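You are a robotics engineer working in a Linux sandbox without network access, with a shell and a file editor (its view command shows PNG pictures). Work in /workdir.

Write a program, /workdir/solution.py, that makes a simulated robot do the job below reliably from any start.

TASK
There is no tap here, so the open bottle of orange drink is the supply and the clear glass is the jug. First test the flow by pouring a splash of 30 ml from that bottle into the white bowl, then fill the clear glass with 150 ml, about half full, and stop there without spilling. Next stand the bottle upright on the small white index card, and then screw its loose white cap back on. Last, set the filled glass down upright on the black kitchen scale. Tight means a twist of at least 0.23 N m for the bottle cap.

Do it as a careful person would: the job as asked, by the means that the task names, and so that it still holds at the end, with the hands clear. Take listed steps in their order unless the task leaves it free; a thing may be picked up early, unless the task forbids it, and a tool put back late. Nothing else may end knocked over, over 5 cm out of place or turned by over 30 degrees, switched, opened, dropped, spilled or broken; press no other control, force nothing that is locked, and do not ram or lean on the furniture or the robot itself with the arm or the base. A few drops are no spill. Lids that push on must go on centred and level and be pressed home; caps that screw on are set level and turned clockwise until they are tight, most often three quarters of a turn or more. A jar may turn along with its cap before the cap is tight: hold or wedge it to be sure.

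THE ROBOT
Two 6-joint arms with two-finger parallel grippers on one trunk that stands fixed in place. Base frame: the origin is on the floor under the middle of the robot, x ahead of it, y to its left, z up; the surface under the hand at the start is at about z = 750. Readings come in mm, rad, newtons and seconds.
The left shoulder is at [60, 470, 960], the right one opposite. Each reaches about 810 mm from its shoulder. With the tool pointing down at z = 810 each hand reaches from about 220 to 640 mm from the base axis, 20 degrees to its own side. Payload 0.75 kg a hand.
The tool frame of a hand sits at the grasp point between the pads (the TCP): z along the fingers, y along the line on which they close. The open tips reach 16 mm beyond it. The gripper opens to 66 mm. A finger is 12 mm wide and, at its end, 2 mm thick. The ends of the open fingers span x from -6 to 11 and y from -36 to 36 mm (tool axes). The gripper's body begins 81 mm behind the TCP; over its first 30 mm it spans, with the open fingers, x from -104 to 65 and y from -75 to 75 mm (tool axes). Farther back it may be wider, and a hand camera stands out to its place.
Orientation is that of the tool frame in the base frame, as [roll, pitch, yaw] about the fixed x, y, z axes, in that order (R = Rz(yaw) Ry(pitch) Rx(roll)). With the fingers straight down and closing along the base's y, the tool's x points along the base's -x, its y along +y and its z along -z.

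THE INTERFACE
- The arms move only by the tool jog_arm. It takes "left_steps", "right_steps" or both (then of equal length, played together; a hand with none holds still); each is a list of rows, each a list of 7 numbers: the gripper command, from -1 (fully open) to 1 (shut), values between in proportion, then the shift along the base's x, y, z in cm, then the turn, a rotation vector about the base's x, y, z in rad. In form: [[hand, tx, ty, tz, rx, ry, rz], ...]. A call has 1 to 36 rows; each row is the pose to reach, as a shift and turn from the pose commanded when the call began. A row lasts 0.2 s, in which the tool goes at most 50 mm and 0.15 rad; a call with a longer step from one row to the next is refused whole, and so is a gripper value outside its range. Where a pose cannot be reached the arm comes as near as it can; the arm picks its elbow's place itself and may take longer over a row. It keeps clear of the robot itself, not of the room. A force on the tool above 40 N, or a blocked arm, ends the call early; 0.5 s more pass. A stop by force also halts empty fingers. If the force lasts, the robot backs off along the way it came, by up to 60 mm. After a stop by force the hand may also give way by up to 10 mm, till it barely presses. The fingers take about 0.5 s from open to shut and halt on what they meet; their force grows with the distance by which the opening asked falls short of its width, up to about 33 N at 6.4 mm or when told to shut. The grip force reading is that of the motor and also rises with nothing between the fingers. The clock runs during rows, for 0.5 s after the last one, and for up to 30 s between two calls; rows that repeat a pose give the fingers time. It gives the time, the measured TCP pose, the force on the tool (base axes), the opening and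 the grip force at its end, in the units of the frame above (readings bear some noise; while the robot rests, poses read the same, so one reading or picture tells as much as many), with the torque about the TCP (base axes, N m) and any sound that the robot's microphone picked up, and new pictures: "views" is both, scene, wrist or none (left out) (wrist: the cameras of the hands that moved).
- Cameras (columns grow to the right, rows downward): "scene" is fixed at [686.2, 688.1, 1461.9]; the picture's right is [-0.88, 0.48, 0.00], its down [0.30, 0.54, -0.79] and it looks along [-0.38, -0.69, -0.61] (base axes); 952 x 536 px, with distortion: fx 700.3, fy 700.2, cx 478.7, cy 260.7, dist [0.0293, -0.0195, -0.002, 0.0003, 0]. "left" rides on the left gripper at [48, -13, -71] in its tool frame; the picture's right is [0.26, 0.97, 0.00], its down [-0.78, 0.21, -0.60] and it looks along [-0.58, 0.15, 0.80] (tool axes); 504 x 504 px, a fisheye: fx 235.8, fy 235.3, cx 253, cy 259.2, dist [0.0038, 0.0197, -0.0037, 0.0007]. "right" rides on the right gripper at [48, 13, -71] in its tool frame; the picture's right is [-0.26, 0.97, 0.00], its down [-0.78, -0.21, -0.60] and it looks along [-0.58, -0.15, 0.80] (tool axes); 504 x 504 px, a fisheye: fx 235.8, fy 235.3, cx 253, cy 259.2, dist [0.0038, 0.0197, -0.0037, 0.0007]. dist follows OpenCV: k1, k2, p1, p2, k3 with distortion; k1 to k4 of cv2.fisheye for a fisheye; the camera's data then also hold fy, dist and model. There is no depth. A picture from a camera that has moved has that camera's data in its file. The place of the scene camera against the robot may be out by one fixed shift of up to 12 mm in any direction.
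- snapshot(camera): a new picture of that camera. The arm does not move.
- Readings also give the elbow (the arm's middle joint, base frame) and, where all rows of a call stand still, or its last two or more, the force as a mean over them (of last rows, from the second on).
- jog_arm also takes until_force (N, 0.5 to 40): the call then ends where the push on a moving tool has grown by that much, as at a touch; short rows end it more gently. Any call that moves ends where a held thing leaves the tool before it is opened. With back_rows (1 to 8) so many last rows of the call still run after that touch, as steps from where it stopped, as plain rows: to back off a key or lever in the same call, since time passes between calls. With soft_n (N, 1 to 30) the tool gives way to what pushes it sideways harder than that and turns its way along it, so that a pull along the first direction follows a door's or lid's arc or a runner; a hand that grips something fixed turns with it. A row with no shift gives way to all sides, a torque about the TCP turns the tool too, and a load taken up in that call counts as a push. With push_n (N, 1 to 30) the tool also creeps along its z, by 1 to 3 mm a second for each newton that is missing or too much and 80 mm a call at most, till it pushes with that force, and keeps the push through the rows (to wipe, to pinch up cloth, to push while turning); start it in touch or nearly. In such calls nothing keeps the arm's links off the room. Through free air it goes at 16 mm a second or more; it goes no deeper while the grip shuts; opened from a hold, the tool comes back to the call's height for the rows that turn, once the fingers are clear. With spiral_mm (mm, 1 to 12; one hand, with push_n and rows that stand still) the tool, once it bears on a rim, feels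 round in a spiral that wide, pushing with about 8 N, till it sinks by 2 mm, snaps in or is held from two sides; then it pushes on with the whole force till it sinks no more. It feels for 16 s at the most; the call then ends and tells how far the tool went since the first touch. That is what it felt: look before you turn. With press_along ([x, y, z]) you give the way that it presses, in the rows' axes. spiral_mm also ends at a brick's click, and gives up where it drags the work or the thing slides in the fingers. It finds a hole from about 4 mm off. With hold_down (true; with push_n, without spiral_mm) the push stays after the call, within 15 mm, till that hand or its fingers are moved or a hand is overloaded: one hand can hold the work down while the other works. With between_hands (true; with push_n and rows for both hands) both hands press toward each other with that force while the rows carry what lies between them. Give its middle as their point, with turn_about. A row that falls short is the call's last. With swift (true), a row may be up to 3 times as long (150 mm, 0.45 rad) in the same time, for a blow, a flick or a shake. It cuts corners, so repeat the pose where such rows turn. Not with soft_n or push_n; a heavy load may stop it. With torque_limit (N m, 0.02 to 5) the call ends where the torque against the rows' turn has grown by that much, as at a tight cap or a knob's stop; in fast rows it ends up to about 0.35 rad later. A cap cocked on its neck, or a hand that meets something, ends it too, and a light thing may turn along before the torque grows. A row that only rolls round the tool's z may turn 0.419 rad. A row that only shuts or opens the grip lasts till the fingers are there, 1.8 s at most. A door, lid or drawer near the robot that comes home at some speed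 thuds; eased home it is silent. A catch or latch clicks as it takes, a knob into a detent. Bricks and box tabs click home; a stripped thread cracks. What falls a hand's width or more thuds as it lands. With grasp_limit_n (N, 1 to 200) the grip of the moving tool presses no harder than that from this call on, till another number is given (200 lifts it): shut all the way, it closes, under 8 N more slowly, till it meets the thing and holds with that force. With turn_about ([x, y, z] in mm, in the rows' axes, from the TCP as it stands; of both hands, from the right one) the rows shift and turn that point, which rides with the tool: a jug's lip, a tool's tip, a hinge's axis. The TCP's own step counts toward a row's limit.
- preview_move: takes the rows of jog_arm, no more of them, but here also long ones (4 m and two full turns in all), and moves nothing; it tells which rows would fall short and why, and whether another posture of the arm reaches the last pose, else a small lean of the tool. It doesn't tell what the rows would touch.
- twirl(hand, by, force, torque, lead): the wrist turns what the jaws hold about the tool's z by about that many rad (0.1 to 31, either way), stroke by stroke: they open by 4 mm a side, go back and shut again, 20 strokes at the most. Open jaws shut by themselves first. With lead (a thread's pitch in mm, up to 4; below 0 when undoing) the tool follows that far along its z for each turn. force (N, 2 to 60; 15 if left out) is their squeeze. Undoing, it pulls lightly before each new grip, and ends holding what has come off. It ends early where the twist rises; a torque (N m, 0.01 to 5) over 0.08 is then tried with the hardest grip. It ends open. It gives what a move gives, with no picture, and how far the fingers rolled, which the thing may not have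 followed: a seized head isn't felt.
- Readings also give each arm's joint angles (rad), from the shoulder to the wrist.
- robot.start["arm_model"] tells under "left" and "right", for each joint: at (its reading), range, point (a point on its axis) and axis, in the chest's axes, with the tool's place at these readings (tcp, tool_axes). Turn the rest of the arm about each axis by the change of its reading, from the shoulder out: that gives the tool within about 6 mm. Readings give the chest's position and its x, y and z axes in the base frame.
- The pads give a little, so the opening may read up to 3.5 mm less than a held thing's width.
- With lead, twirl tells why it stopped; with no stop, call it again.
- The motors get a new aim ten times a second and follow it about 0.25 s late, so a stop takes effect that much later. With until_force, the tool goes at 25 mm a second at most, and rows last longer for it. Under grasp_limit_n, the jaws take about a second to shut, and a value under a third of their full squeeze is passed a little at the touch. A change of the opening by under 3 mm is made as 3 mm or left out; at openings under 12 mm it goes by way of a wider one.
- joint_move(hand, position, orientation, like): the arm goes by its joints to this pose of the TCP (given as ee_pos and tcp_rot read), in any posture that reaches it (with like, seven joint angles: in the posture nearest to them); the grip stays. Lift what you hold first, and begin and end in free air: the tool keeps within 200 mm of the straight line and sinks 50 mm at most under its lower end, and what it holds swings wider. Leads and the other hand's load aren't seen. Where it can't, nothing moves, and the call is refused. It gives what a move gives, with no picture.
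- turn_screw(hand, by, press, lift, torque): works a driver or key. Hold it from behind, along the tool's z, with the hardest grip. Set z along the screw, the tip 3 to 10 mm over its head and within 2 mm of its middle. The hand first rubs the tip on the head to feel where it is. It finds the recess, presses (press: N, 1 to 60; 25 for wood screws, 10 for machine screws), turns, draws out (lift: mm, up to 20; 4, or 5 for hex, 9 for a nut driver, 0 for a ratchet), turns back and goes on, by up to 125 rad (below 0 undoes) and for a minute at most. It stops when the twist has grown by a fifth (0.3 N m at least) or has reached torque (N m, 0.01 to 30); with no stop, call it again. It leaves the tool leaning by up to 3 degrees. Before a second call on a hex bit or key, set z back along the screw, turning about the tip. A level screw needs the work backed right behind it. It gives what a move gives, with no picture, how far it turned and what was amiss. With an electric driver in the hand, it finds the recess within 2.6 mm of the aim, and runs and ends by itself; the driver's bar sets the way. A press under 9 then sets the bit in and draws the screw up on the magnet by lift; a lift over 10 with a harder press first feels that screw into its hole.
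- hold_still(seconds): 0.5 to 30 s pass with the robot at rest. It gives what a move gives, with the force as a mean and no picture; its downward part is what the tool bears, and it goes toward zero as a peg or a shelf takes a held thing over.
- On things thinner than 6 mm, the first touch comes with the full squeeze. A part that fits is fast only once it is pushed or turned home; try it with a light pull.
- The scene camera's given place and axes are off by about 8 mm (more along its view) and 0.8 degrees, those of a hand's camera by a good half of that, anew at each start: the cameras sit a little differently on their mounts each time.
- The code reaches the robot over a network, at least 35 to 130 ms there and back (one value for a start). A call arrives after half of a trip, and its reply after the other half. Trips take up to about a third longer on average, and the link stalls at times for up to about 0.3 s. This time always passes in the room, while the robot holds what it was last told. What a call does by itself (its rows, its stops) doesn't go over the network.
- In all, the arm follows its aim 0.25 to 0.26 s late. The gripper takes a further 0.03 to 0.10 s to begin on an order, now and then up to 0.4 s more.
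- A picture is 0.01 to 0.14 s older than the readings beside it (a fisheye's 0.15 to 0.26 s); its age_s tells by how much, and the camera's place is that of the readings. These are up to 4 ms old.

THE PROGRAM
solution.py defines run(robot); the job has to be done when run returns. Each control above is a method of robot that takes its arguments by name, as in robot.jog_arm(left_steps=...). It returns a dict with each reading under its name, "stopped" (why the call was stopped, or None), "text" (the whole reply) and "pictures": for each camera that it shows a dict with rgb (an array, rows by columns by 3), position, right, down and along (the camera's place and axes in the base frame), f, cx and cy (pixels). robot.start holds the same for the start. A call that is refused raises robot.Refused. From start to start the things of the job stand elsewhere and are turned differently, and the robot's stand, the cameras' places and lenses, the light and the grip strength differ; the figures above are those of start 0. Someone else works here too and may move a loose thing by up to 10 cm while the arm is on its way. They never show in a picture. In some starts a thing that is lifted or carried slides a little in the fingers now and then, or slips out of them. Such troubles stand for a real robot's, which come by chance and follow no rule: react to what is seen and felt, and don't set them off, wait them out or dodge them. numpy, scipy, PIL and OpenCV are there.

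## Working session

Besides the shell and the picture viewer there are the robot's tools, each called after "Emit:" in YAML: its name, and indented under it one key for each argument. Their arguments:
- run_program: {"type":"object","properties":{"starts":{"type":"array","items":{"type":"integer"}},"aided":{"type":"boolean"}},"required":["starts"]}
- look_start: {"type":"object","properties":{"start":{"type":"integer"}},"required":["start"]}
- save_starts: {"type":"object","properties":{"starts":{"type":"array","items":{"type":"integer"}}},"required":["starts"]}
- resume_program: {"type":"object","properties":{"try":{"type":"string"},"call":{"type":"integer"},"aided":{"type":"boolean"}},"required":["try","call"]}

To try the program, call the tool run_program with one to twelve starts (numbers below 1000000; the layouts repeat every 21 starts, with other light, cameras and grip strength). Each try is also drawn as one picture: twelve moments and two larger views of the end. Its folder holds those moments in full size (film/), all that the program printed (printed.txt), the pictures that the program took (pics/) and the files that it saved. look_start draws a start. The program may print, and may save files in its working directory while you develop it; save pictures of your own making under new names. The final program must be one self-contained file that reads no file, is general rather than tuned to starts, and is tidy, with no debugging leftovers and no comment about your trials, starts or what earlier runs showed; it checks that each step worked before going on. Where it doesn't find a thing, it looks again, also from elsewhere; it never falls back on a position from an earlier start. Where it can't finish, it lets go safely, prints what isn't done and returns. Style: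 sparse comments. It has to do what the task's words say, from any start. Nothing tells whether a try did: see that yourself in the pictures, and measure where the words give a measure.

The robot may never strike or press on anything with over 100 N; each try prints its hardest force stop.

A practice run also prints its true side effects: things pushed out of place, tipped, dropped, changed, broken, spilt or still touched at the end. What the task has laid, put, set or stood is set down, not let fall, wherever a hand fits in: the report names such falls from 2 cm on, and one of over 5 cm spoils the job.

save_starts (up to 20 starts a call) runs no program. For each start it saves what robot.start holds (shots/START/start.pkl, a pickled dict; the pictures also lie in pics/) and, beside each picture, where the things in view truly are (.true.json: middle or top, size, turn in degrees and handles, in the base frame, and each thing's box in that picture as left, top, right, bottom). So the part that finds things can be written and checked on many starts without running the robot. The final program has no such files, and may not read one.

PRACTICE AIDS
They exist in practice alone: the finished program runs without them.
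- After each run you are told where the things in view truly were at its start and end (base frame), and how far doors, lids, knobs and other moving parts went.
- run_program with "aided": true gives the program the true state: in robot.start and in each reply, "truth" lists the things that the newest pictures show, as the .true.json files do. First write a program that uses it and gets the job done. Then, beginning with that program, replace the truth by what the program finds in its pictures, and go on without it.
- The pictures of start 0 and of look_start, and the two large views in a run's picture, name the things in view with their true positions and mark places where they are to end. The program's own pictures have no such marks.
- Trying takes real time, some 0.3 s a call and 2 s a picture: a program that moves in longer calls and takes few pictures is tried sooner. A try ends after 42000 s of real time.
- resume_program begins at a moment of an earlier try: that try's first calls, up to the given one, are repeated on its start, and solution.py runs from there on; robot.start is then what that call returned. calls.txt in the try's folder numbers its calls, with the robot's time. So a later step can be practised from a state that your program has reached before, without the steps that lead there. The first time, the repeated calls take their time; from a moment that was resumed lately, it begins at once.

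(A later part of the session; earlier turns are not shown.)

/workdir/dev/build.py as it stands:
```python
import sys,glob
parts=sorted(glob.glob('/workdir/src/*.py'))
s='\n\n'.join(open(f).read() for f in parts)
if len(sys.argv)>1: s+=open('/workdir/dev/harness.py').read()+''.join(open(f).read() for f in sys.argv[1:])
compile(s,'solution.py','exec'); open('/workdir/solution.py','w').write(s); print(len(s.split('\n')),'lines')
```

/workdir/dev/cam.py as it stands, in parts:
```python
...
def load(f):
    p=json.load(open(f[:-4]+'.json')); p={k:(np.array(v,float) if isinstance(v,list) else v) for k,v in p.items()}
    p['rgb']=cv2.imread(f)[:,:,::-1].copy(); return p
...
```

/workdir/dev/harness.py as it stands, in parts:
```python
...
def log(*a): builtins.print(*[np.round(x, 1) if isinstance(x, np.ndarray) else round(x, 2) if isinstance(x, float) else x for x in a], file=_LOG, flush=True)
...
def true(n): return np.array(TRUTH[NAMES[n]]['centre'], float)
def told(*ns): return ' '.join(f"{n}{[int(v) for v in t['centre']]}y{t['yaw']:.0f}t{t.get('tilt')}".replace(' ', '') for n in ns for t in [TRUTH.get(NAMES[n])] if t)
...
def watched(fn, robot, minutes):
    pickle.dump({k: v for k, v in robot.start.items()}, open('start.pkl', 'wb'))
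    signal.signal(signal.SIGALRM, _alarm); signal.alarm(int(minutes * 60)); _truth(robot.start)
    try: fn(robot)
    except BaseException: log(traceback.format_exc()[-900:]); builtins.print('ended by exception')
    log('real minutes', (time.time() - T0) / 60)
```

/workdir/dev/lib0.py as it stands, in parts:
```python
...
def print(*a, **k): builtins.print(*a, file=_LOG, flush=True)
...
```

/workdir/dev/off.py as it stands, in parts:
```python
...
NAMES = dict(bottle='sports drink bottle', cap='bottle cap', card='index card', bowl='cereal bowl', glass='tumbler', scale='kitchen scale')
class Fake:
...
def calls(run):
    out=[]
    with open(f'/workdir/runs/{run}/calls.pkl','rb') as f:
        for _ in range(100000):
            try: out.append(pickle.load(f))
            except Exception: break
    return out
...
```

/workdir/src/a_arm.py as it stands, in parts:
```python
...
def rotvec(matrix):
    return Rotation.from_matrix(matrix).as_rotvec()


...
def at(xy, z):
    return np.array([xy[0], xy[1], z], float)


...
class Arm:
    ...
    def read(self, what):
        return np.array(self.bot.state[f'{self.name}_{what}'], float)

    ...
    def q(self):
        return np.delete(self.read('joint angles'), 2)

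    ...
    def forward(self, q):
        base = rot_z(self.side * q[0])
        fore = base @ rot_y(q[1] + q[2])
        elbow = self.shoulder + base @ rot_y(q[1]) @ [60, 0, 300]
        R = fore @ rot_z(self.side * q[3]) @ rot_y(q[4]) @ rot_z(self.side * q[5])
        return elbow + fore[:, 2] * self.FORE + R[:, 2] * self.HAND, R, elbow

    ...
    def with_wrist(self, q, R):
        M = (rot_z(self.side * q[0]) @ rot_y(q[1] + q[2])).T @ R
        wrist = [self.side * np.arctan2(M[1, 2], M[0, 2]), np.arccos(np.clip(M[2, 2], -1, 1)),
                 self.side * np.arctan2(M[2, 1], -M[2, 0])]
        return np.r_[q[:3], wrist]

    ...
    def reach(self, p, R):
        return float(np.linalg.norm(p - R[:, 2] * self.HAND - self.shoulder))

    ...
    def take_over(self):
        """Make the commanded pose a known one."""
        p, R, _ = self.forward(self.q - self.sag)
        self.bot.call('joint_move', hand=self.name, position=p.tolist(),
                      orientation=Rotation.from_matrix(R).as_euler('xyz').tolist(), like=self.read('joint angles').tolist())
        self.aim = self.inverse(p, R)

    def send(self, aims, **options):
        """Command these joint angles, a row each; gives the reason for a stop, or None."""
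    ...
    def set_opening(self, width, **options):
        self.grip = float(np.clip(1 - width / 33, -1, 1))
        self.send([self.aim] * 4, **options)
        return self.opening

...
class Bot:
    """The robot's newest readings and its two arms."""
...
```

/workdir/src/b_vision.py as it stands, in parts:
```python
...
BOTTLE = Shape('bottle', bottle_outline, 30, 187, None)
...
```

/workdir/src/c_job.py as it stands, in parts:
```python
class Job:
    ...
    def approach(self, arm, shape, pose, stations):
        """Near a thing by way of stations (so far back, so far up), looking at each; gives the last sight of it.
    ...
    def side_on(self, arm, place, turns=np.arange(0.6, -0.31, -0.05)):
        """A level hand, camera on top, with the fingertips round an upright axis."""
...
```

```bash
cd /workdir; for n in 1 4; do echo == $n; cut -c1-230 runs/015_start$n/log.txt | grep -v '^  File\|^    '| tail -12; done; for n in 3 7 9 12; do echo == $n; cut -c1-200 runs/015_start$n/log.txt | grep -v '^  File\|^    ' | tail -n +5; done
```

```text
== 1
  find survey glass 0.87 [504.7  -1.5 846.5] up [-0.3 -1.6] d 101.73
bottle[504,-92,852]y81t0 cap[380,-140,757]y-90t0 card[480,-200,751]y-90t0 bowl[391,302,784]y-125t0 glass[512,10,796]y-7t0 scale[332,57,759]y-7t0
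  find take_bottle bottle 0.76 [510.6 -84.9 934.7] up [-0.3 -0.6] d 28.67
  find take_bottle bottle 0.78 [509.8 -87.5 937.3] up [-0.7 -1.8] d 2.79
  find take_bottle bottle 0.78 [510.2 -87.9 935.9] up [-1.6 -0.2] d 0.52
set_opening[0]  28.8 l [503.6 -84.8 940.7] F [-8, 12, 6] Tz -0.11 g 35.0 bottle[504,-92,852]y81t0 cap[380,-140,757]y-90t0 glass[512,10,796]y-7t0
STOP 31.9 take_bottle stopped in row 5 (left hand): the force on the tool passed its limit at 40 N (the readings are from after the 
STOP 35.5 take_bottle stopped in row 4 (left hand): the force on the tool passed its limit at 40 N (the readings are from after the 
Traceback (most recent call last):
<run_path>.Trouble: the left arm was stopped: stopped in row 4 (left hand): the force on the tool passed its limit at 40 N (the readings are from after the stop); the commanded pose is now the measured one

real minutes 0.85
== 4
  find survey glass 0.89 [538.6  89.7 839.9] up [-1.3 -2. ] d 177.48
bottle[561,-68,852]y3t0 cap[430,-140,757]y-90t0 card[545,-216,751]y94t0 bowl[474,212,784]y-2t0 glass[552,79,796]y-87t0 scale[365,20,759]y-90t0
  find take_bottle bottle 0.76 [548.2 -90.4 943.1] up [-3.6 -1.8] d 11.08
  find take_bottle bottle 0.77 [547.7 -90.3 944.6] up [-4.3 -3.8] d 0.54
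  find take_bottle bottle 0.74 [549.4 -88.6 943.9] up [-5.7 -3. ] d 2.42
set_opening[0]  27.1 l [543.7 -84.4 944.6] F [1, -2, 0] Tz 0.06 g 39.0 bottle[561,-68,852]y4t0 cap[430,-140,757]y-90t0 glass[552,79,796]y-87t0
STOP 30.0 take_bottle stopped in row 4 (left hand): the force on the tool passed its limit at 40 N (the readings are from after the 
STOP 32.1 take_bottle stopped in row 8 (left hand): the force on the tool passed its limit at 40 N (the readings are from after the 
Traceback (most recent call last):
<run_path>.Trouble: the left arm was stopped: stopped in row 8 (left hand): the force on the tool passed its limit at 40 N (the readings are from after the stop); the commanded pose is now the measured one

real minutes 0.74
== 3
bottle[539,12,852]y-9t0 cap[430,-40,757]y-90t0 card[527,-141,751]y92t0 bowl[369,358,784]y36t0 glass[536,209,796]y-169t0 scale[365,120,759]y-90t0
  find take_bottle bottle 0.83 [542.9  23.4 931. ] up [1.8 0.2] d 18.18
  find take_bottle bottle 0.82 [544.2  25.  935.9] up [2.3 1. ] d 2.1
  find take_bottle bottle 0.85 [545.5  22.9 934.6] up [0.8 1.3] d 2.45
set_opening[0]  25.1 l [539.1  23.3 939.3] F [-6, 10, 6] Tz 0.1 g 34.7 bottle[538,11,852]y-7t0 cap[430,-40,757]y-90t0 glass[536,209,796]y-169t0
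  held take_bottle bottle 0.73 at [-5.5  0.4  5.4] axis [57.1  0.4 -4.8]
lifted 30.2 l [ 540.2   25.6 1059.3] F [0, 0, -15] Tz 0.07 g 33.8 bottle[542,16,971]y-6t2
lower[901] True 41.7 l [536.1  23.3 941.8] F [-3, 5, -2] Tz 0.08 g 33.8 bottle[538,11,853]y-8t2 cap[430,-40,757]y-90t0 glass[536,209,796]y-169t0
set_opening[42]  43.3 l [536.4  22.9 942.9] F [-2, 4, -1] Tz -0.04 g 41.9 bottle[542,12,852]y-8t0 cap[430,-40,757]y-90t0 glass[536,209,796]y-169t0
set_opening[66]  45.0 l [536.5  22.9 943.7] F [-2, 4, -1] Tz -0.05 g 65.9 bottle[542,12,852]y-8t0 cap[430,-40,757]y-90t0 glass[536,209,796]y-169t0
  find put_bottle_back bottle 0.81 [547.   25.  933.2] up [2.  0.8] d 2.55
back 57.1 l [ 449.1  430.6 1110. ] F [0, 0, -10] Tz -0.01 g 65.9 bottle[542,12,852]y-8t0
  find survey card 0.68 [527.5  98.6 762.2] up [-1.1  4. ] d 163.63
  find survey cap 0.98 [424.1 -23.9 773.3] up [-0.1  4.3] d 253.93
  find survey card 0.99 [ 518.5 -156.7  748.3] up [0.9 0.6] d 109.73
  find take_bottle bottle 0.78 [548.5  13.4 944.9] up [-0.4 -4.8] d 11.7
  find take_bottle bottle 0.71 [547.4  14.4 946.2] up [-0.8 -5. ] d 1.49
  find take_bottle bottle 0.69 [546.8  14.1 946.6] up [-0.1 -5. ] d 0.68
set_opening[0]  90.3 r [539.4  11.9 950.4] F [0, 2, -8] Tz -0.03 g 35.2 bottle[540,15,852]y-10t0 cap[430,-40,757]y-90t0 glass[536,209,796]y-169t0
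STOP 92.3 take_bottle stopped in row 5 (right hand): the held thing left the tool; the commanded pose is now the measured one
~~~~~~^^
<run_path>.Lost: the right hand lost what it held

real minutes 2.09
== 7
bottle[543,34,852]y25t0 cap[430,-40,757]y-90t0 card[532,-135,751]y3t0 bowl[447,344,784]y-22t0 glass[543,183,796]y89t0 scale[345,102,759]y84t0
  find take_bottle bottle 0.85 [543.8  32.5 935.8] up [-0.9 -0.1] d 4.08
  find take_bottle bottle 0.84 [544.3  32.6 938.4] up [ 0.1 -0.3] d 0.44
  find take_bottle bottle 0.78 [545.3  32.4 938.7] up [-1.3  0.3] d 1.06
set_opening[0]  22.5 l [537.3  33.5 938.2] F [-7, 11, 3] Tz -0.05 g 38.8 bottle[543,34,852]y25t0 cap[430,-40,757]y-90t0 glass[543,183,796]y89t0
  held take_bottle bottle 0.73 at [-4.2  0.3  7.9] axis [57.1 -0.8 -4.8]
lifted 27.7 l [ 537.5   33.3 1063.8] F [-2, 1, -14] Tz 0.07 g 35.0 bottle[545,34,973]y30t1
lower[904] True 40.0 l [538.9  38.5 943.1] F [2, -3, -4] Tz -0.14 g 34.7 bottle[544,38,852]y33t0 cap[430,-40,757]y-90t0 glass[543,183,796]y89t0
set_opening[43]  41.7 l [538.2  38.1 944.3] F [2, -2, -3] Tz -0.14 g 42.8 bottle[544,39,852]y33t0 cap[430,-40,757]y-90t0 glass[543,183,796]y89t0
set_opening[66]  44.1 l [539.   39.  944.3] F [-1, 1, 0] Tz -0.02 g 65.7 bottle[544,39,852]y33t0 cap[430,-40,757]y-90t0 glass[543,183,796]y89t0
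  find put_bottle_back bottle 0.86 [544.8  37.7 937.6] up [-0.5 -0.2] d 5.39
back 56.3 l [ 451.6  432.6 1108.8] F [0, 0, -8] Tz 0.03 g 65.7 bottle[544,39,852]y33t0
  find survey card 0.51 [574.8 138.1 755. ] up [-0.7  1.3] d 171.49
  find survey cap 0.96 [425.6  -2.  772.5] up [-0.2  3. ] d 232.08
  find survey card 1.0 [ 533.1 -150.5  755.9] up [-2.1  1.8] d 116.82
  find take_bottle bottle 0.79 [530.2  66.2 946.3] up [-5.5  0.4] d 31.95
  find take_bottle bottle 0.72 [532.6  67.3 948.3] up [-4.4  1.2] d 2.65
  find take_bottle bottle 0.69 [532.8  63.  949.9] up [-5.5  0.6] d 4.24
set_opening[0]  91.9 r [526.6  60.2 953.2] F [-13, -18, 4] Tz -0.02 g 35.0 bottle[544,40,852]y33t1 cap[430,-40,757]y-90t0 glass[543,183,796]y89t0
STOP 96.8 take_bottle stopped in row 5 (right hand): the force on the tool passed its limit at 40 N (the readings are from after the
, 'card'); log('spot', j.spot_on_card() - j.place['card'])
<run_path>.Trouble: the right arm was stopped: stopped in row 5 (right hand): the force on the tool passed its limit at 40 N (the readings are from after the stop); the commanded pose is now the measu

real minutes 2.18
== 9
  find survey bowl 0.55 [721.5  54.4 812.5] up [2.7 3.7] d 311.93
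  find survey glass 0.85 [513.2  55.3 845.1] up [ 0.6 -1.3] d 153.84
  find survey bowl 0.52 [ 581.7 -147.3  815.3] up [ 0.4 -0.7] d 273.25
  find survey bowl 0.42 [552.1 108.9 820.4] up [ 1.  -2.5] d 296.97
  find survey bowl 0.93 [513.2 337.5 816.5] up [1.2 2.2] d 268.83
bottle[560,-40,852]y-90t0 cap[430,-90,757]y-90t0 card[547,-183,751]y100t0 bowl[528,340,784]y87t0 glass[532,61,796]y6t0 scale[350,84,759]y160t0
  find take_bottle bottle 0.77 [572.3 -21.8 926.2] up [ 2.  -0.3] d 33.61
  find take_bottle bottle 0.78 [574.8 -19.3 931.3] up [2.8 0.4] d 3.5
  find take_bottle bottle 0.75 [572.5 -23.  933. ] up [1.7 0.9] d 4.29
set_opening[0]  36.4 l [564.3 -22.  937.1] F [-4, 2, 4] Tz -0.28 g 35.1 bottle[559,-42,853]y-91t1 cap[430,-90,757]y-90t0 glass[532,61,796]y6t0
STOP 39.7 take_bottle stopped in row 5 (left hand): the force on the tool passed its limit at 40 N (the readings are from after the 
STOP 43.3 take_bottle stopped in row 4 (left hand): the force on the tool passed its limit at 40 N (the readings are from after the 
Traceback (most recent call last):
<run_path>.Trouble: the left arm was stopped: stopped in row 4 (left hand): the force on the tool passed its limit at 40 N (the readings are from after the stop); the commanded pose is now the measure

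real minutes 1.03
== 12
bottle[481,-28,852]y-91t0 cap[380,-140,757]y-90t0 card[476,-255,751]y-44t0 bowl[338,252,784]y100t0 glass[490,94,796]y102t0 scale[337,27,759]y0t0
  find take_bottle bottle 0.78 [475.2 -40.7 938.9] up [-1.6  3.3] d 40.0
  find take_bottle bottle 0.82 [477.4 -38.1 940.8] up [0.1 4.4] d 3.45
  find take_bottle bottle 0.82 [477.4 -36.4 942.4] up [-0.6  5.6] d 1.72
set_opening[0]  25.9 l [469.5 -34.3 948.2] F [-2, 6, 4] Tz -0.05 g 34.6 bottle[481,-28,852]y-91t0 cap[380,-140,757]y-90t0 glass[490,94,796]y102t0
  held take_bottle bottle 0.81 at [-6.   0.4  8.2] axis [57.2  0.6 -3.2]
lifted 30.4 l [ 468.6  -32.7 1057.3] F [0, -1, -14] Tz 0.06 g 34.6 bottle[480,-27,961]y-91t0
lower[914] True 43.0 l [469.3 -36.2 948.3] F [2, -6, -2] Tz -0.07 g 34.6 bottle[481,-30,852]y-91t0 cap[380,-140,757]y-90t0 glass[490,94,796]y102t0
set_opening[43]  44.5 l [469.3 -36.2 948.3] F [-3, 8, 0] Tz 0.02 g 42.6 bottle[482,-29,852]y-91t0 cap[380,-140,757]y-90t0 glass[490,94,796]y102t0
set_opening[66]  46.1 l [469.4 -36.  949.2] F [-3, 7, 0] Tz -0.04 g 65.7 bottle[482,-29,852]y-91t0 cap[380,-140,757]y-90t0 glass[490,94,796]y102t0
  find put_bottle_back bottle 0.81 [477.3 -40.4 940.8] up [0.1 4.4] d 3.98
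back 58.0 l [ 449.9  434.1 1110.4] F [0, -1, -9] Tz 0.01 g 65.7 bottle[482,-29,852]y-91t0
  find survey card 0.59 [5.050e+02 7.000e-01 7.599e+02] up [-1.6  2.4] d 241.29
  find survey cap 0.4 [574.6 273.3 795.9] up [-11.2   2.8] d 150.95
  find survey card 1.0 [ 467.1 -253.3  753.6] up [ 1.3 -1.8] d 175.42
  find survey cap 0.97 [ 350.1 -149.   781.5] up [-1.6 -2.4] d 113.33
  find take_bottle bottle 0.82 [500.5 -54.2 931.3] up [-0.4  0.8] d 27.07
  find take_bottle bottle 0.71 [500.8 -54.8 938. ] up [-1.5  0.4] d 0.65
  find take_bottle bottle 0.75 [501.3 -51.7 936.7] up [-0.5  0.5] d 3.14
set_opening[0]  87.0 r [495.2 -54.9 941.3] F [-6, -6, 3] Tz -0.03 g 34.8 bottle[482,-29,852]y-93t0 cap[380,-140,757]y-90t0 glass[490,94,796]y102t0
  held take_bottle bottle 0.7 at [-3.9 -0.3  6. ] axis [57.1 -0.4 -5.2]
Traceback (most recent call last):
<run_path>.Trouble: the right hand cannot reach the bottle

real minutes 2.16
```

```bash
cd /workdir && cat > dev/trace2.py <<'E'
# usage: trace2.py run hand first last [thing]
exec(open('/workdir/dev/off.py').read())
run,h=sys.argv[1:3]; f=Fake.__new__(Fake); f.start=pickle.load(open(f'/workdir/runs/{run}/start.pkl','rb')); b=Bot(f); a=getattr(b,h); C=calls(run)
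np.set_printoptions(precision=1)
for i,e in list(enumerate(C))[int(sys.argv[3]):int(sys.argv[4]) or None]:
    b.state.update(e)
    if e['control']=='snapshot': continue
    t=[e['truth'].get(NAMES[n]) for n in sys.argv[5:]]
    print(i,e['tag'][:8],'%.1f'%e['t'],a.p,'r%.0f'%a.reach(a.p,a.R),'q',(1000*a.q[1:3]).round().astype(int),'F',a.read('ft_force').round().astype(int),'T',(100*a.read('wrist_torque')).round().astype(int),'g',a.opening,e[h+'_grip_force'],(e['stopped'] or '')[:60],*[f"{[int(v) for v in x['centre']]} y{x['yaw']:.0f} t{x.get('tilt')}" for x in t if x])
E
python3 dev/trace2.py 015_start1 left 10 0 bottle; python3 dev/trace2.py 015_start7 right 47 0 bottle;  python3 dev/trace2.py 015_start3 right 46 0 bottle; cat runs/015_start1/calls.txt | tail -5 | cut -c1-900
```

```text
10 take_bot 24.6 [461.8 -64.6 944. ] r502 q [ 792 1389] F [-10  18   6] T [ 3 18 -3] g 66.0 0.1  [504, -92, 852] y81 t0
12 take_bot 26.5 [503.5 -83.2 938.5] r539 q [ 920 1147] F [-13  22   4] T [ -4 -28  23] g 66.0 0.1  [504, -92, 852] y81 t0
14 take_bot 28.8 [503.6 -84.8 940.7] r540 q [ 922 1141] F [-8 12  6] T [-7 12 -4] g 35.0 24.2  [504, -92, 852] y81 t0
15 take_bot 30.3 [504.2 -84.4 942.7] r541 q [ 909 1134] F [  2  -4 -20] T [ -1 -22  13] g 34.8 23.8  [505, -89, 854] y81 t2
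16 take_bot 31.9 [503.2 -84.6 942.4] r540 q [ 906 1141] F [ 2 -4  0] T [-2  9  2] g 34.8 23.9 stopped in row 5 (left hand): the force on the tool passed i [504, -89, 853] y80 t2
17 take_bot 34.2 [505.5 -86.3 953.7] r543 q [ 902 1117] F [  9 -12 -22] T [ 13  19 -42] g 34.8 23.9  [508, -91, 864] y81 t1
18 take_bot 35.5 [505.5 -85.4 952.6] r542 q [ 902 1121] F [-2  4 -2] T [ 2 -6  7] g 34.8 24.2 stopped in row 4 (left hand): the force on the tool passed i [508, -91, 864] y81 t1
47 take_bot 87.2 [523.2  62.3 941. ] r522 q [ 885 1262] F [12 18 -7] T [-9 30 13] g 66.0 0.1  [544, 39, 852] y33 t0
48 take_bot 88.2 [525.8  58.2 944.7] r521 q [ 874 1271] F [ 14  19 -10] T [-18  24  26] g 66.0 0.0  [544, 39, 852] y33 t0
49 take_bot 89.2 [526.5  57.6 951.7] r521 q [ 864 1271] F [ 4  8 -8] T [ 2  6 -3] g 66.0 0.0  [544, 39, 852] y33 t0
50 take_bot 90.3 [526.4  59.4 952.9] r522 q [ 866 1264] F [-12 -18   5] T [ 16  -7 -16] g 66.0 0.0  [544, 39, 852] y33 t0
51 take_bot 91.9 [526.6  60.2 953.2] r522 q [ 867 1260] F [-13 -18   4] T [  9 -19 -13] g 35.0 32.6  [544, 40, 852] y33 t1
52 take_bot 93.5 [526.4  60.3 953.6] r523 q [ 852 1258] F [ 11  18 -24] T [ 22 -39 -19] g 35.0 32.9  [542, 39, 853] y33 t2
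53 take_bot 95.3 [526.7  61.1 954.6] r523 q [ 850 1258] F [ 15  24 -24] T [ 21 -15 -30] g 35.0 33.0  [543, 39, 854] y34 t2
54 take_bot 96.8 [527.5  60.  953.2] r523 q [ 850 1257] F [ 0 -1  0] T [  2 -19 -13] g 35.0 33.0 stopped in row 5 (right hand): the force on the tool passed  [543, 37, 853] y33 t2
46 take_bot 85.0 [540.2  10.3 944.4] r491 q [ 782 1447] F [-13 -16   4] T [ 17 -38 -16] g 65.9 0.0  [542, 12, 852] y-8 t0
48 take_bot 86.6 [540.2   9.7 942.2] r491 q [ 782 1450] F [10 15 -8] T [ 15 -34 -23] g 65.9 0.1  [542, 12, 852] y-8 t0
49 take_bot 87.6 [540.5   8.  941.4] r491 q [ 782 1452] F [10 11 -7] T [-21  34  30] g 65.9 0.1  [542, 12, 852] y-8 t0
50 take_bot 88.7 [539.6  10.  945.7] r491 q [ 778 1449] F [-2 -3 -8] T [ 6 -3 -3] g 65.9 0.0  [542, 12, 852] y-8 t0
51 take_bot 90.3 [539.4  11.9 950.4] r492 q [ 773 1445] F [ 0  2 -8] T [ 12 -28 -35] g 35.2 32.0  [540, 15, 852] y-10 t0
52 take_bot 92.3 [539.5  13.1 991.6] r493 q [ 700 1436] F [1 0 1] T [-6 17  5] g 0.0 26.1 stopped in row 5 (right hand): the held thing left the tool; [539, 13, 852] y-11 t0
15 28.8 s jog_arm
16 30.3 s jog_arm
17 31.9 s jog_arm
18 34.2 s jog_arm
19 35.5 s jog_arm
```

View /workdir/runs/015_start3/film.png

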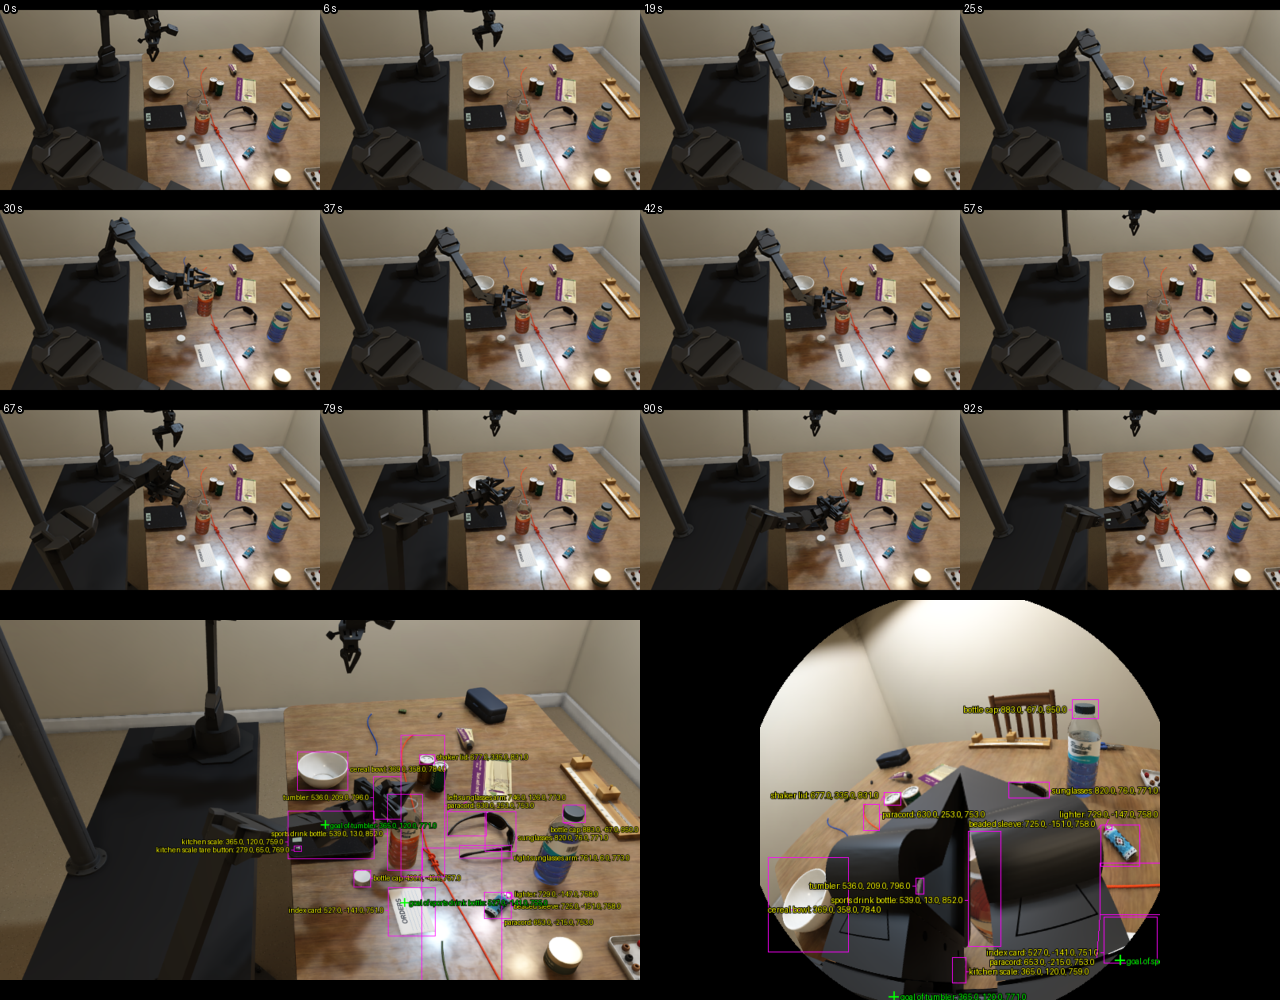

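```bash
cd /workdir && cat > dev/t22.py <<'E'
exec(open('/workdir/dev/off.py').read())
np.set_printoptions(precision=1)
def J(a,q):
    p,R,_=a.forward(q); cols=[]
    for i in range(6):
        d=np.zeros(6); d[i]=1e-5; p2,R2,_=a.forward(q+d); cols.append(np.r_[(p2-p)/1e-2,rotvec(R2@R.T)/1e-5])
    return np.array(cols).T
for run,h,lo,hi in [('015_start1','left',8,19),('015_start7','right',47,55),('015_start7','left',12,22),('015_start9','left',20,26),('015_start12','left',12,22)]:
    f=Fake.__new__(Fake); f.start=pickle.load(open(f'/workdir/runs/{run}/start.pkl','rb')); b=Bot(f); a=getattr(b,h); C=calls(run); print(run,h); last=None
    for i,e in list(enumerate(C))[lo:hi]:
        b.state.update(e)
        if e['control']=='snapshot' or i==0: continue
        tau=J(a,a.q).T@np.r_[a.read('ft_force'),a.read('wrist_torque')]
        print(i,'z%.0f r%.0f'%(a.p[2],a.reach(a.p,a.R)),'dq',(1000*(a.q-(a.q if last is None else last))).round().astype(int),'off',(1000*(a.q-e['aim'][h])).round().astype(int),'tau',tau,'|F|',round(np.linalg.norm(a.read('ft_force'))),'g',a.opening,'STOP' if e['stopped'] else ''); last=a.q
E
python3 dev/t22.py
```

```text
015_start1 left
8 z1024 r476 dq [0 0 0 0 0 0] off [  -5  134   -7 -101   46  168] tau [-1.8 -3.2  1.7  0.9  2.   0. ] |F| 19 g 66.0 
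10 z944 r502 dq [-132  240 -145 -192  -61  169] off [-130  247 -133 -183  -70  163] tau [-2.1 -3.2  1.6  0.9  2.2  0. ] |F| 21 g 66.0 
12 z939 r539 dq [ -51  128 -242   63  -89 -131] off [ -49  136 -230   66  -92 -134] tau [-2.6 -2.8  1.8  0.8  3.  -0.1] |F| 25 g 66.0 
14 z941 r540 dq [  0   2  -6 -10   0  12] off [ 1 11  7 -8 -3  8] tau [-0.6 -3.6 -0.1  0.2  1.6  0.1] |F| 15 g 35.0 
15 z943 r541 dq [  0 -13  -7  66 -26 -73] off [  1  -2   0  58 -29 -65] tau [ 0.7 13.5  7.5  1.7 -2.5 -0.1] |F| 20 g 34.8 
16 z942 r540 dq [ 0 -3  7 -9 -3  7] off [ 1 94 20  2 -5  7] tau [ 0.9  0.2 -0.4 -0.1 -0.5  0.1] |F| 4 g 34.8 STOP
17 z954 r543 dq [  0  -4 -24  18   1 -32] off [  0  -4 -24  18   1 -32] tau [ 1.1 15.4  7.4  1.6 -4.1 -0.1] |F| 26 g 34.8 
18 z953 r542 dq [ 0  0  4 -2  4 11] off [  0  90  -3  16  -8 -12] tau [-0.7  1.5  1.5  0.4  0.2 -0. ] |F| 5 g 34.8 STOP
015_start7 right
47 z941 r522 dq [0 0 0 0 0 0] off [ -4  14  28 -31   1  30] tau [ 2.   4.9 -0.3 -0.4 -2.7  0.1] |F| 23 g 66.0 
48 z945 r521 dq [ -6 -11   9   2   0   0] off [-3 45 -2  9 -6 -2] tau [ 1.6  6.7  0.6 -0.4 -3.1 -0. ] |F| 26 g 66.0 
49 z952 r521 dq [ -1 -10   0   2   1  -3] off [ 1 48 -6 -3 -5  2] tau [ 1.6  5.4  1.9  0.1 -1.9  0. ] |F| 12 g 66.0 
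50 z953 r522 dq [ 1  2 -7 -2 -3 -7] off [ 2 55  1 -5 -8 -2] tau [-2.3 -3.3  1.1  0.8  2.2  0.1] |F| 22 g 66.0 
51 z953 r522 dq [ 0  1 -4  2 -4 -2] off [-3 15  0  9 -5 -4] tau [-1.7 -3.2  1.3  0.6  2.1 -0. ] |F| 23 g 35.0 
52 z954 r523 dq [  2 -15  -2  59 -40 -65] off [ -1   0  -2  68 -45 -69] tau [ 2.1 16.2  6.7  0.8 -4.4  0. ] |F| 32 g 35.0 
53 z955 r523 dq [ -3  -2   0 -14  -9   9] off [ -4 105  10  -8  -8  12] tau [ 3.  16.5  5.8  0.6 -5.   0.1] |F| 37 g 35.0 
54 z953 r523 dq [  0   0  -1  18  -3 -21] off [  1 105   9  25 -10 -17] tau [-0.2  0.1  0.1  0.   0.2 -0.1] |F| 1 g 35.0 STOP
015_start7 left
12 z958 r496 dq [0 0 0 0 0 0] off [  2 -33   7  56 -31 -66] tau [ 0.6  8.5  4.7  1.3 -1.7 -0.1] |F| 14 g 35.0 
13 z969 r496 dq [  0 -14   0  -9   5   2] off [ 2 60  7  5  3  2] tau [ 3.7  8.5  1.5  0.  -4.4  0. ] |F| 25 g 35.0 
14 z1064 r507 dq [  -2 -156  -63  154  -81 -250] off [   0  -84  -63  174  -87 -261] tau [ 0.1  8.7  6.   1.8 -0.8 -0.1] |F| 14 g 35.0 
17 z1064 r508 dq [  2   5  -9  10  14 -12] off [ 2 68 15 14  4 -1] tau [-3.7  0.4  4.2  1.7  2.4 -0. ] |F| 22 g 35.0 
18 z1059 r506 dq [ 1  0 16 -8  4 19] off [-3 22 31  0 -5 24] tau [ 0.6  1.1 -0.6 -0.1 -0.6  0.1] |F| 7 g 35.0 
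19 z959 r495 dq [   2  170   64 -178   85  286] off [  -1  192   74 -167   80  293] tau [ 0.5 -0.6 -1.  -0.3 -0.6  0.1] |F| 4 g 34.7 
20 z954 r493 dq [-5  3 11 -4  2  4] off [-6 21 14  8 -6  5] tau [ 0.3 -0.4  0.7  0.1  0.1 -0.1] |F| 5 g 34.7 
21 z952 r493 dq [0 4 0 0 4 2] off [ 0 22 10  8 -2  5] tau [ 0.6 -0.6 -0.6 -0.2 -0.4  0. ] |F| 2 g 34.7 
015_start9 left
20 z935 r528 dq [0 0 0 0 0 0] off [14 15  3  5 18  1] tau [-2.4 -3.5  0.6  0.6  1.6  0.1] |F| 18 g 65.9 
21 z937 r528 dq [  0   0  -2 -10   2  19] off [-1 10 12 -5  2 20] tau [ 0.5 -2.5 -1.1  0.1  0.8  0.3] |F| 5 g 35.1 
22 z938 r530 dq [  0 -14 -10  77 -42 -85] off [ -1  -4   2  72 -40 -65] tau [ 1.  13.9  6.3  1.2 -3.1  0. ] |F| 25 g 35.1 
23 z938 r529 dq [  0   0   6 -21   3  14] off [-1 93 19 -8 -1 15] tau [-0.3  0.5  0.5  0.   0.1 -0.1] |F| 2 g 35.1 STOP
24 z942 r530 dq [  0  -2  -8  10   2 -21] off [  0  -2  -8  10   2 -21] tau [ 2.8 16.   5.6  0.9 -5.   0.1] |F| 36 g 34.9 
25 z943 r530 dq [ 0 -2  0  4 -2  5] off [  0  89  -3  16 -12  -4] tau [-0.8  1.1  1.1  0.2  0.5 -0.1] |F| 4 g 34.9 STOP
015_start12 left
12 z944 r506 dq [0 0 0 0 0 0] off [ 3 47 -3  6  9 -1] tau [ 3.3  4.8  0.1 -0.6 -3.4 -0. ] |F| 19 g 66.0 
13 z949 r506 dq [-2 -9  1  1 -8  0] off [  1  46  -2   7 -10  -1] tau [ 3.3  4.7 -0.7 -0.6 -3.1  0.1] |F| 22 g 66.0 
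14 z949 r506 dq [ 0  0  2 -3  3  3] off [ 1 49  0  4  2  2] tau [-0.7 -2.6 -1.4 -0.4  0.4 -0. ] |F| 5 g 66.0 
15 z948 r506 dq [ 2  2  0 -2  5 -2] off [-3 10  0  2 -3  0] tau [-1.4 -2.4 -0.3  0.2  1.   0. ] |F| 8 g 34.6 
16 z972 r506 dq [  0 -53  -2  52 -28 -71] off [ -3 -43  -2  54 -31 -71] tau [ 1.3  9.3  4.4  1.2 -2.3 -0.1] |F| 16 g 34.6 
17 z976 r507 dq [ 2 -1 -3 -7  7  2] off [-1 64 12  5  1  2] tau [-0.5  8.1  4.3  1.7 -2.2  0.1] |F| 13 g 34.6 
18 z1057 r516 dq [   0 -131  -54  121  -50 -217] off [  -1  -63  -42  140  -57 -221] tau [ 0.   9.   5.7  1.9 -1.  -0.1] |F| 14 g 34.6 
21 z1064 r518 dq [ -2  -4 -16  14  -9 -14] off [-3 63 10 14 -6 -1] tau [ 0.6  7.4  4.9  1.7 -0.6 -0. ] |F| 12 g 34.6 
```

```bash
cd /workdir && cat > dev/f3.py <<'E'
def go(robot):
    j = Job(robot); L, Rr = j.left, j.right
    L.take_over(); Rr.take_over()
    j.place['bottle'] = at(true('bottle'), 937)
    p, R, up = j.approach(L, BOTTLE, lambda place: j.side_on(L, place), [(100, 80), (45, 5), (0, 0)])
    L.set_opening(0); q0 = L.q; R = L.R
    def row(tag): log(tag, 'z %.0f r %.0f' % (L.p[2], L.reach(L.p, L.R)), 'dq', np.round(1000 * (L.q - q0)[1:3]), 'off', np.round(1000 * (L.q - L.aim)[1:3]), 'F', L.read('ft_force'), told('bottle'))
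    for k in np.arange(.04, .30, .015):
        aim = L.with_wrist(L.q, R); aim[1] = q0[1] - k; aim[2] = L.q[2] - .016
        s = L.send([aim] * 2); row('%.3f' % k)
        if s: break
    for k in range(8):
        aim = L.with_wrist(L.q + [0, 0, -.03, 0, 0, 0], R); aim[1] = L.q[1] - .11; aim[2] -= .02
        s = L.send([aim] * 2); row('elbow')
def run(robot): watched(go, robot, 10)
E
python3 dev/build.py dev/log.py dev/f3.py
```

```text
858 lines
```

Emit:
run_program:
  starts: [4,9]
  aided: true

```text
start 4: the program ran to its end; ended at 35 s after 27 calls; force stops 1, the hardest at 40 N; side effects: orange drink is still touched; picture: runs/016_start4/film.png
truly, at the start (base frame, mm): sports drink bottle middle [561.0, -68.0, 852.0], turned 3.0 degrees; cereal bowl middle [474.0, 212.0, 784.0], turned -2.0 degrees; tumbler middle [552.0, 79.0, 796.0], turned -87.0 degrees; index card middle [545.0, -216.0, 751.0], turned 94.0 degrees; kitchen scale middle [365.0, 20.0, 759.0], turned -90.0 degrees; kitchen scale tare button middle [279.0, -35.0, 769.0], slid to -0.0 (shut 0.0, open 2.0); bottle cap middle [430.0, -140.0, 757.0], turned -90.0 degrees
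truly, at the end (base frame, mm): sports drink bottle middle [574.0, -104.0, 1064.0], turned 1.0 degrees; cereal bowl middle [474.0, 212.0, 784.0], turned -2.0 degrees; tumbler middle [552.0, 79.0, 796.0], turned -87.0 degrees; index card middle [545.0, -216.0, 751.0], turned 94.0 degrees; kitchen scale middle [365.0, 20.0, 759.0], turned -90.0 degrees; kitchen scale tare button middle [279.0, -35.0, 769.0], slid to -0.0 (shut 0.0, open 2.0); bottle cap middle [430.0, -140.0, 757.0], turned -90.0 degrees; bottle cap middle [883.0, -167.0, 950.0], turned -110.0 degrees; right sunglasses arm middle [761.0, -94.0, 773.0], turned to 0.0 degrees (shut 0.0, open 90.0); left sunglasses arm middle [746.0, 27.0, 773.0], turned to -0.0 degrees (shut 0.0, open 82.0)
truly, parts that move: kitchen scale tare button slides from 0 (shut) to 2 (open) mm: -0 at the start, -0 to -0 on the way, -0 at the end; salt dial turns from 0 (shut) to 90 (open) degrees: 0 at the start, 0 to 0 on the way, 0 at the end; pepper dial turns from 0 (shut) to 90 (open) degrees: 90 at the start, 90 to 90 on the way, 90 at the end; left sunglasses arm turns from 0 (shut) to 82 (open) degrees: -0 at the start, -0 to -0 on the way, -0 at the end; right sunglasses arm turns from 0 (shut) to 90 (open) degrees: 0 at the start, 0 to 0 on the way, 0 at the end; spark wheel turns from 0 (shut) to 360 (open) degrees: 0 at the start, 0 to 0 on the way, 0 at the end

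start 9: the program ran to its end; ended at 34 s after 27 calls; force stops 1, the hardest at 40 N; side effects: orange drink is still touched; picture: runs/016_start9/film.png
truly, at the start (base frame, mm): sports drink bottle middle [560.0, -40.0, 852.0], turned -90.0 degrees; cereal bowl middle [528.0, 340.0, 784.0], turned 87.0 degrees; tumbler middle [532.0, 61.0, 796.0], turned 6.0 degrees; index card middle [547.0, -183.0, 751.0], turned 100.0 degrees; kitchen scale middle [350.0, 84.0, 759.0], turned 160.0 degrees; kitchen scale tare button middle [328.0, 184.0, 769.0], slid to -0.0 (shut 0.0, open 2.0); bottle cap middle [430.0, -90.0, 757.0], turned -90.0 degrees
truly, at the end (base frame, mm): sports drink bottle middle [579.0, -48.0, 1113.0], turned -89.0 degrees; cereal bowl middle [528.0, 340.0, 784.0], turned 87.0 degrees; tumbler middle [532.0, 61.0, 796.0], turned 6.0 degrees; index card middle [547.0, -183.0, 751.0], turned 100.0 degrees; kitchen scale middle [350.0, 84.0, 759.0], turned 160.0 degrees; bottle cap middle [430.0, -90.0, 757.0], turned -90.0 degrees; bottle cap middle [883.0, -117.0, 950.0], turned -110.0 degrees
truly, parts that move: kitchen scale tare button slides from 0 (shut) to 2 (open) mm: -0 at the start, -0 to -0 on the way, -0 at the end; left sunglasses arm turns from 0 (shut) to 82 (open) degrees: -0 at the start, -0 to -0 on the way, -0 at the end; right sunglasses arm turns from 0 (shut) to 90 (open) degrees: 0 at the start, 0 to 0 on the way, 0 at the end; salt dial turns from 0 (shut) to 90 (open) degrees: 0 at the start, 0 to 0 on the way, 0 at the end; pepper dial turns from 0 (shut) to 90 (open) degrees: 90 at the start, 90 to 90 on the way, 90 at the end
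```

```bash
cd /workdir && for n in 4 9; do echo == $n; cut -c1-150 runs/016_start$n/log.txt | tail -n +4; done
```

```text
== 4
set_opening[0]  18.5 l [540.9 -84.1 946.4] F [-13, 17, 4] Tz 0.28 g 35.9 bottle[561,-70,852]y3t0 cap[430,-140,757]y-90t0 glass[552,79,796]y-87t0
0.040 z 947 r 550 dq [ 0. -2.] off [40. 14.] F [ 2.1 -3.4 -5.3] bottle[561,-70,852]y3t0
0.055 z 947 r 550 dq [ 0. -3.] off [55. 15.] F [-5.1  5.8 -8.3] bottle[561,-70,852]y3t0
0.070 z 948 r 550 dq [-2. -5.] off [68. 14.] F [  2.3  -2.2 -12.4] bottle[561,-71,852]y3t1
0.085 z 948 r 550 dq [-2. -7.] off [83. 14.] F [  6.2  -8.9 -17.4] bottle[561,-71,853]y3t1
0.100 z 949 r 551 dq [-2. -9.] off [98. 14.] F [  2.7  -4.6 -19.6] bottle[561,-71,854]y3t1
0.115 z 951 r 551 dq [ -3. -12.] off [112.  13.] F [  7.2 -10.5 -22.1] bottle[561,-72,856]y3t1
0.130 z 953 r 552 dq [ -3. -19.] off [127.   9.] F [  9.6 -15.3 -27.4] bottle[562,-72,858]y3t1
STOP 26.7  stopped in row 2 (left hand): the force on the tool passed its limit at 40 N (the readings are from after the 
0.145 z 953 r 552 dq [ -5. -21.] off [0. 0.] F [ 1.  -2.2 -0.2] bottle[561,-74,858]y3t1
elbow z 969 r 558 dq [ -3. -71.] off [112.   0.] F [ 12.4 -18.4 -27.2] bottle[565,-81,875]y2t1
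elbow z 983 r 564 dq [  -3. -120.] off [110.   1.] F [ 11.7 -18.  -27.5] bottle[567,-86,889]y2t1
elbow z 998 r 569 dq [  -3. -169.] off [110.   1.] F [ 12.1 -17.2 -26. ] bottle[569,-90,903]y2t1
elbow z 1016 r 575 dq [  -3. -230.] off [110. -11.] F [ 10.  -16.2 -23.5] bottle[572,-95,922]y2t2
elbow z 1041 r 582 dq [  -2. -312.] off [111. -32.] F [ 10.2 -14.7 -20.7] bottle[575,-100,947]y2t2
elbow z 1067 r 589 dq [   0. -401.] off [112. -39.] F [  6.8 -11.9 -18.4] bottle[576,-103,972]y1t2
elbow z 1103 r 597 dq [   4. -518.] off [114. -67.] F [  5.2  -6.6 -15.1] bottle[577,-105,1008]y1t3
elbow z 1158 r 604 dq [  18. -712.] off [ 124. -144.] F [-0.1  3.9 -8.9] bottle[574,-104,1064]y1t5
real minutes 0.88
== 9
set_opening[0]  18.5 l [565.5 -17.7 933.4] F [-7, 8, 6] Tz -0.02 g 37.2 bottle[560,-39,852]y-90t1 cap[430,-90,757]y-90t0 glass[532,61,796]y6t0
0.040 z 934 r 533 dq [ 0. -1.] off [40. 15.] F [-1.3  1.  -6.3] bottle[560,-39,852]y-90t1
0.055 z 934 r 533 dq [-2. -1.] off [53. 16.] F [-1.3  2.1 -9. ] bottle[561,-38,852]y-90t1
0.070 z 934 r 533 dq [-2. -3.] off [68. 14.] F [  0.4  -0.8 -13.1] bottle[561,-38,852]y-90t1
0.085 z 940 r 533 dq [-10.  -3.] off [75. 16.] F [  7.5  -9.7 -15. ] bottle[561,-37,856]y-92t1
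0.100 z 941 r 534 dq [-10.  -5.] off [90. 14.] F [  9.  -11.8 -18.2] bottle[562,-37,856]y-92t1
0.115 z 941 r 534 dq [-12.  -5.] off [103.  16.] F [ 13.9 -18.9 -22. ] bottle[561,-35,856]y-91t2
0.130 z 940 r 534 dq [-12.  -7.] off [118.  14.] F [ 12.6 -17.4 -25.8] bottle[561,-36,856]y-91t1
STOP 25.9  stopped in row 1 (left hand): the force on the tool passed its limit at 40 N (the readings are from after the 
0.145 z 940 r 534 dq [-12.  -7.] off [0. 0.] F [-1.   1.2 -1.4] bottle[561,-35,856]y-91t1
elbow z 964 r 543 dq [-14. -71.] off [108. -14.] F [ 12.4 -18.  -26.3] bottle[568,-44,879]y-91t2
elbow z 982 r 551 dq [ -16. -131.] off [108. -10.] F [ 15.2 -20.  -25.5] bottle[573,-48,897]y-91t2
elbow z 1001 r 559 dq [ -17. -197.] off [109. -16.] F [ 13.9 -18.9 -24.3] bottle[577,-52,917]y-91t2
elbow z 1024 r 567 dq [ -19. -270.] off [108. -23.] F [ 13.8 -18.2 -21.7] bottle[581,-56,939]y-90t2
elbow z 1052 r 576 dq [ -21. -357.] off [108. -37.] F [ 11.9 -16.8 -19. ] bottle[584,-59,967]y-90t2
elbow z 1090 r 585 dq [ -24. -471.] off [107. -64.] F [  6.5 -10.2 -14.7] bottle[586,-61,1005]y-90t2
elbow z 1134 r 594 dq [ -31. -595.] off [103. -74.] F [  5.9  -7.9 -11.5] bottle[585,-58,1048]y-90t3
elbow z 1199 r 602 dq [ -44. -775.] off [  97. -130.] F [-4.9  9.2 -9.2] bottle[579,-48,1113]y-89t4
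real minutes 0.87
```

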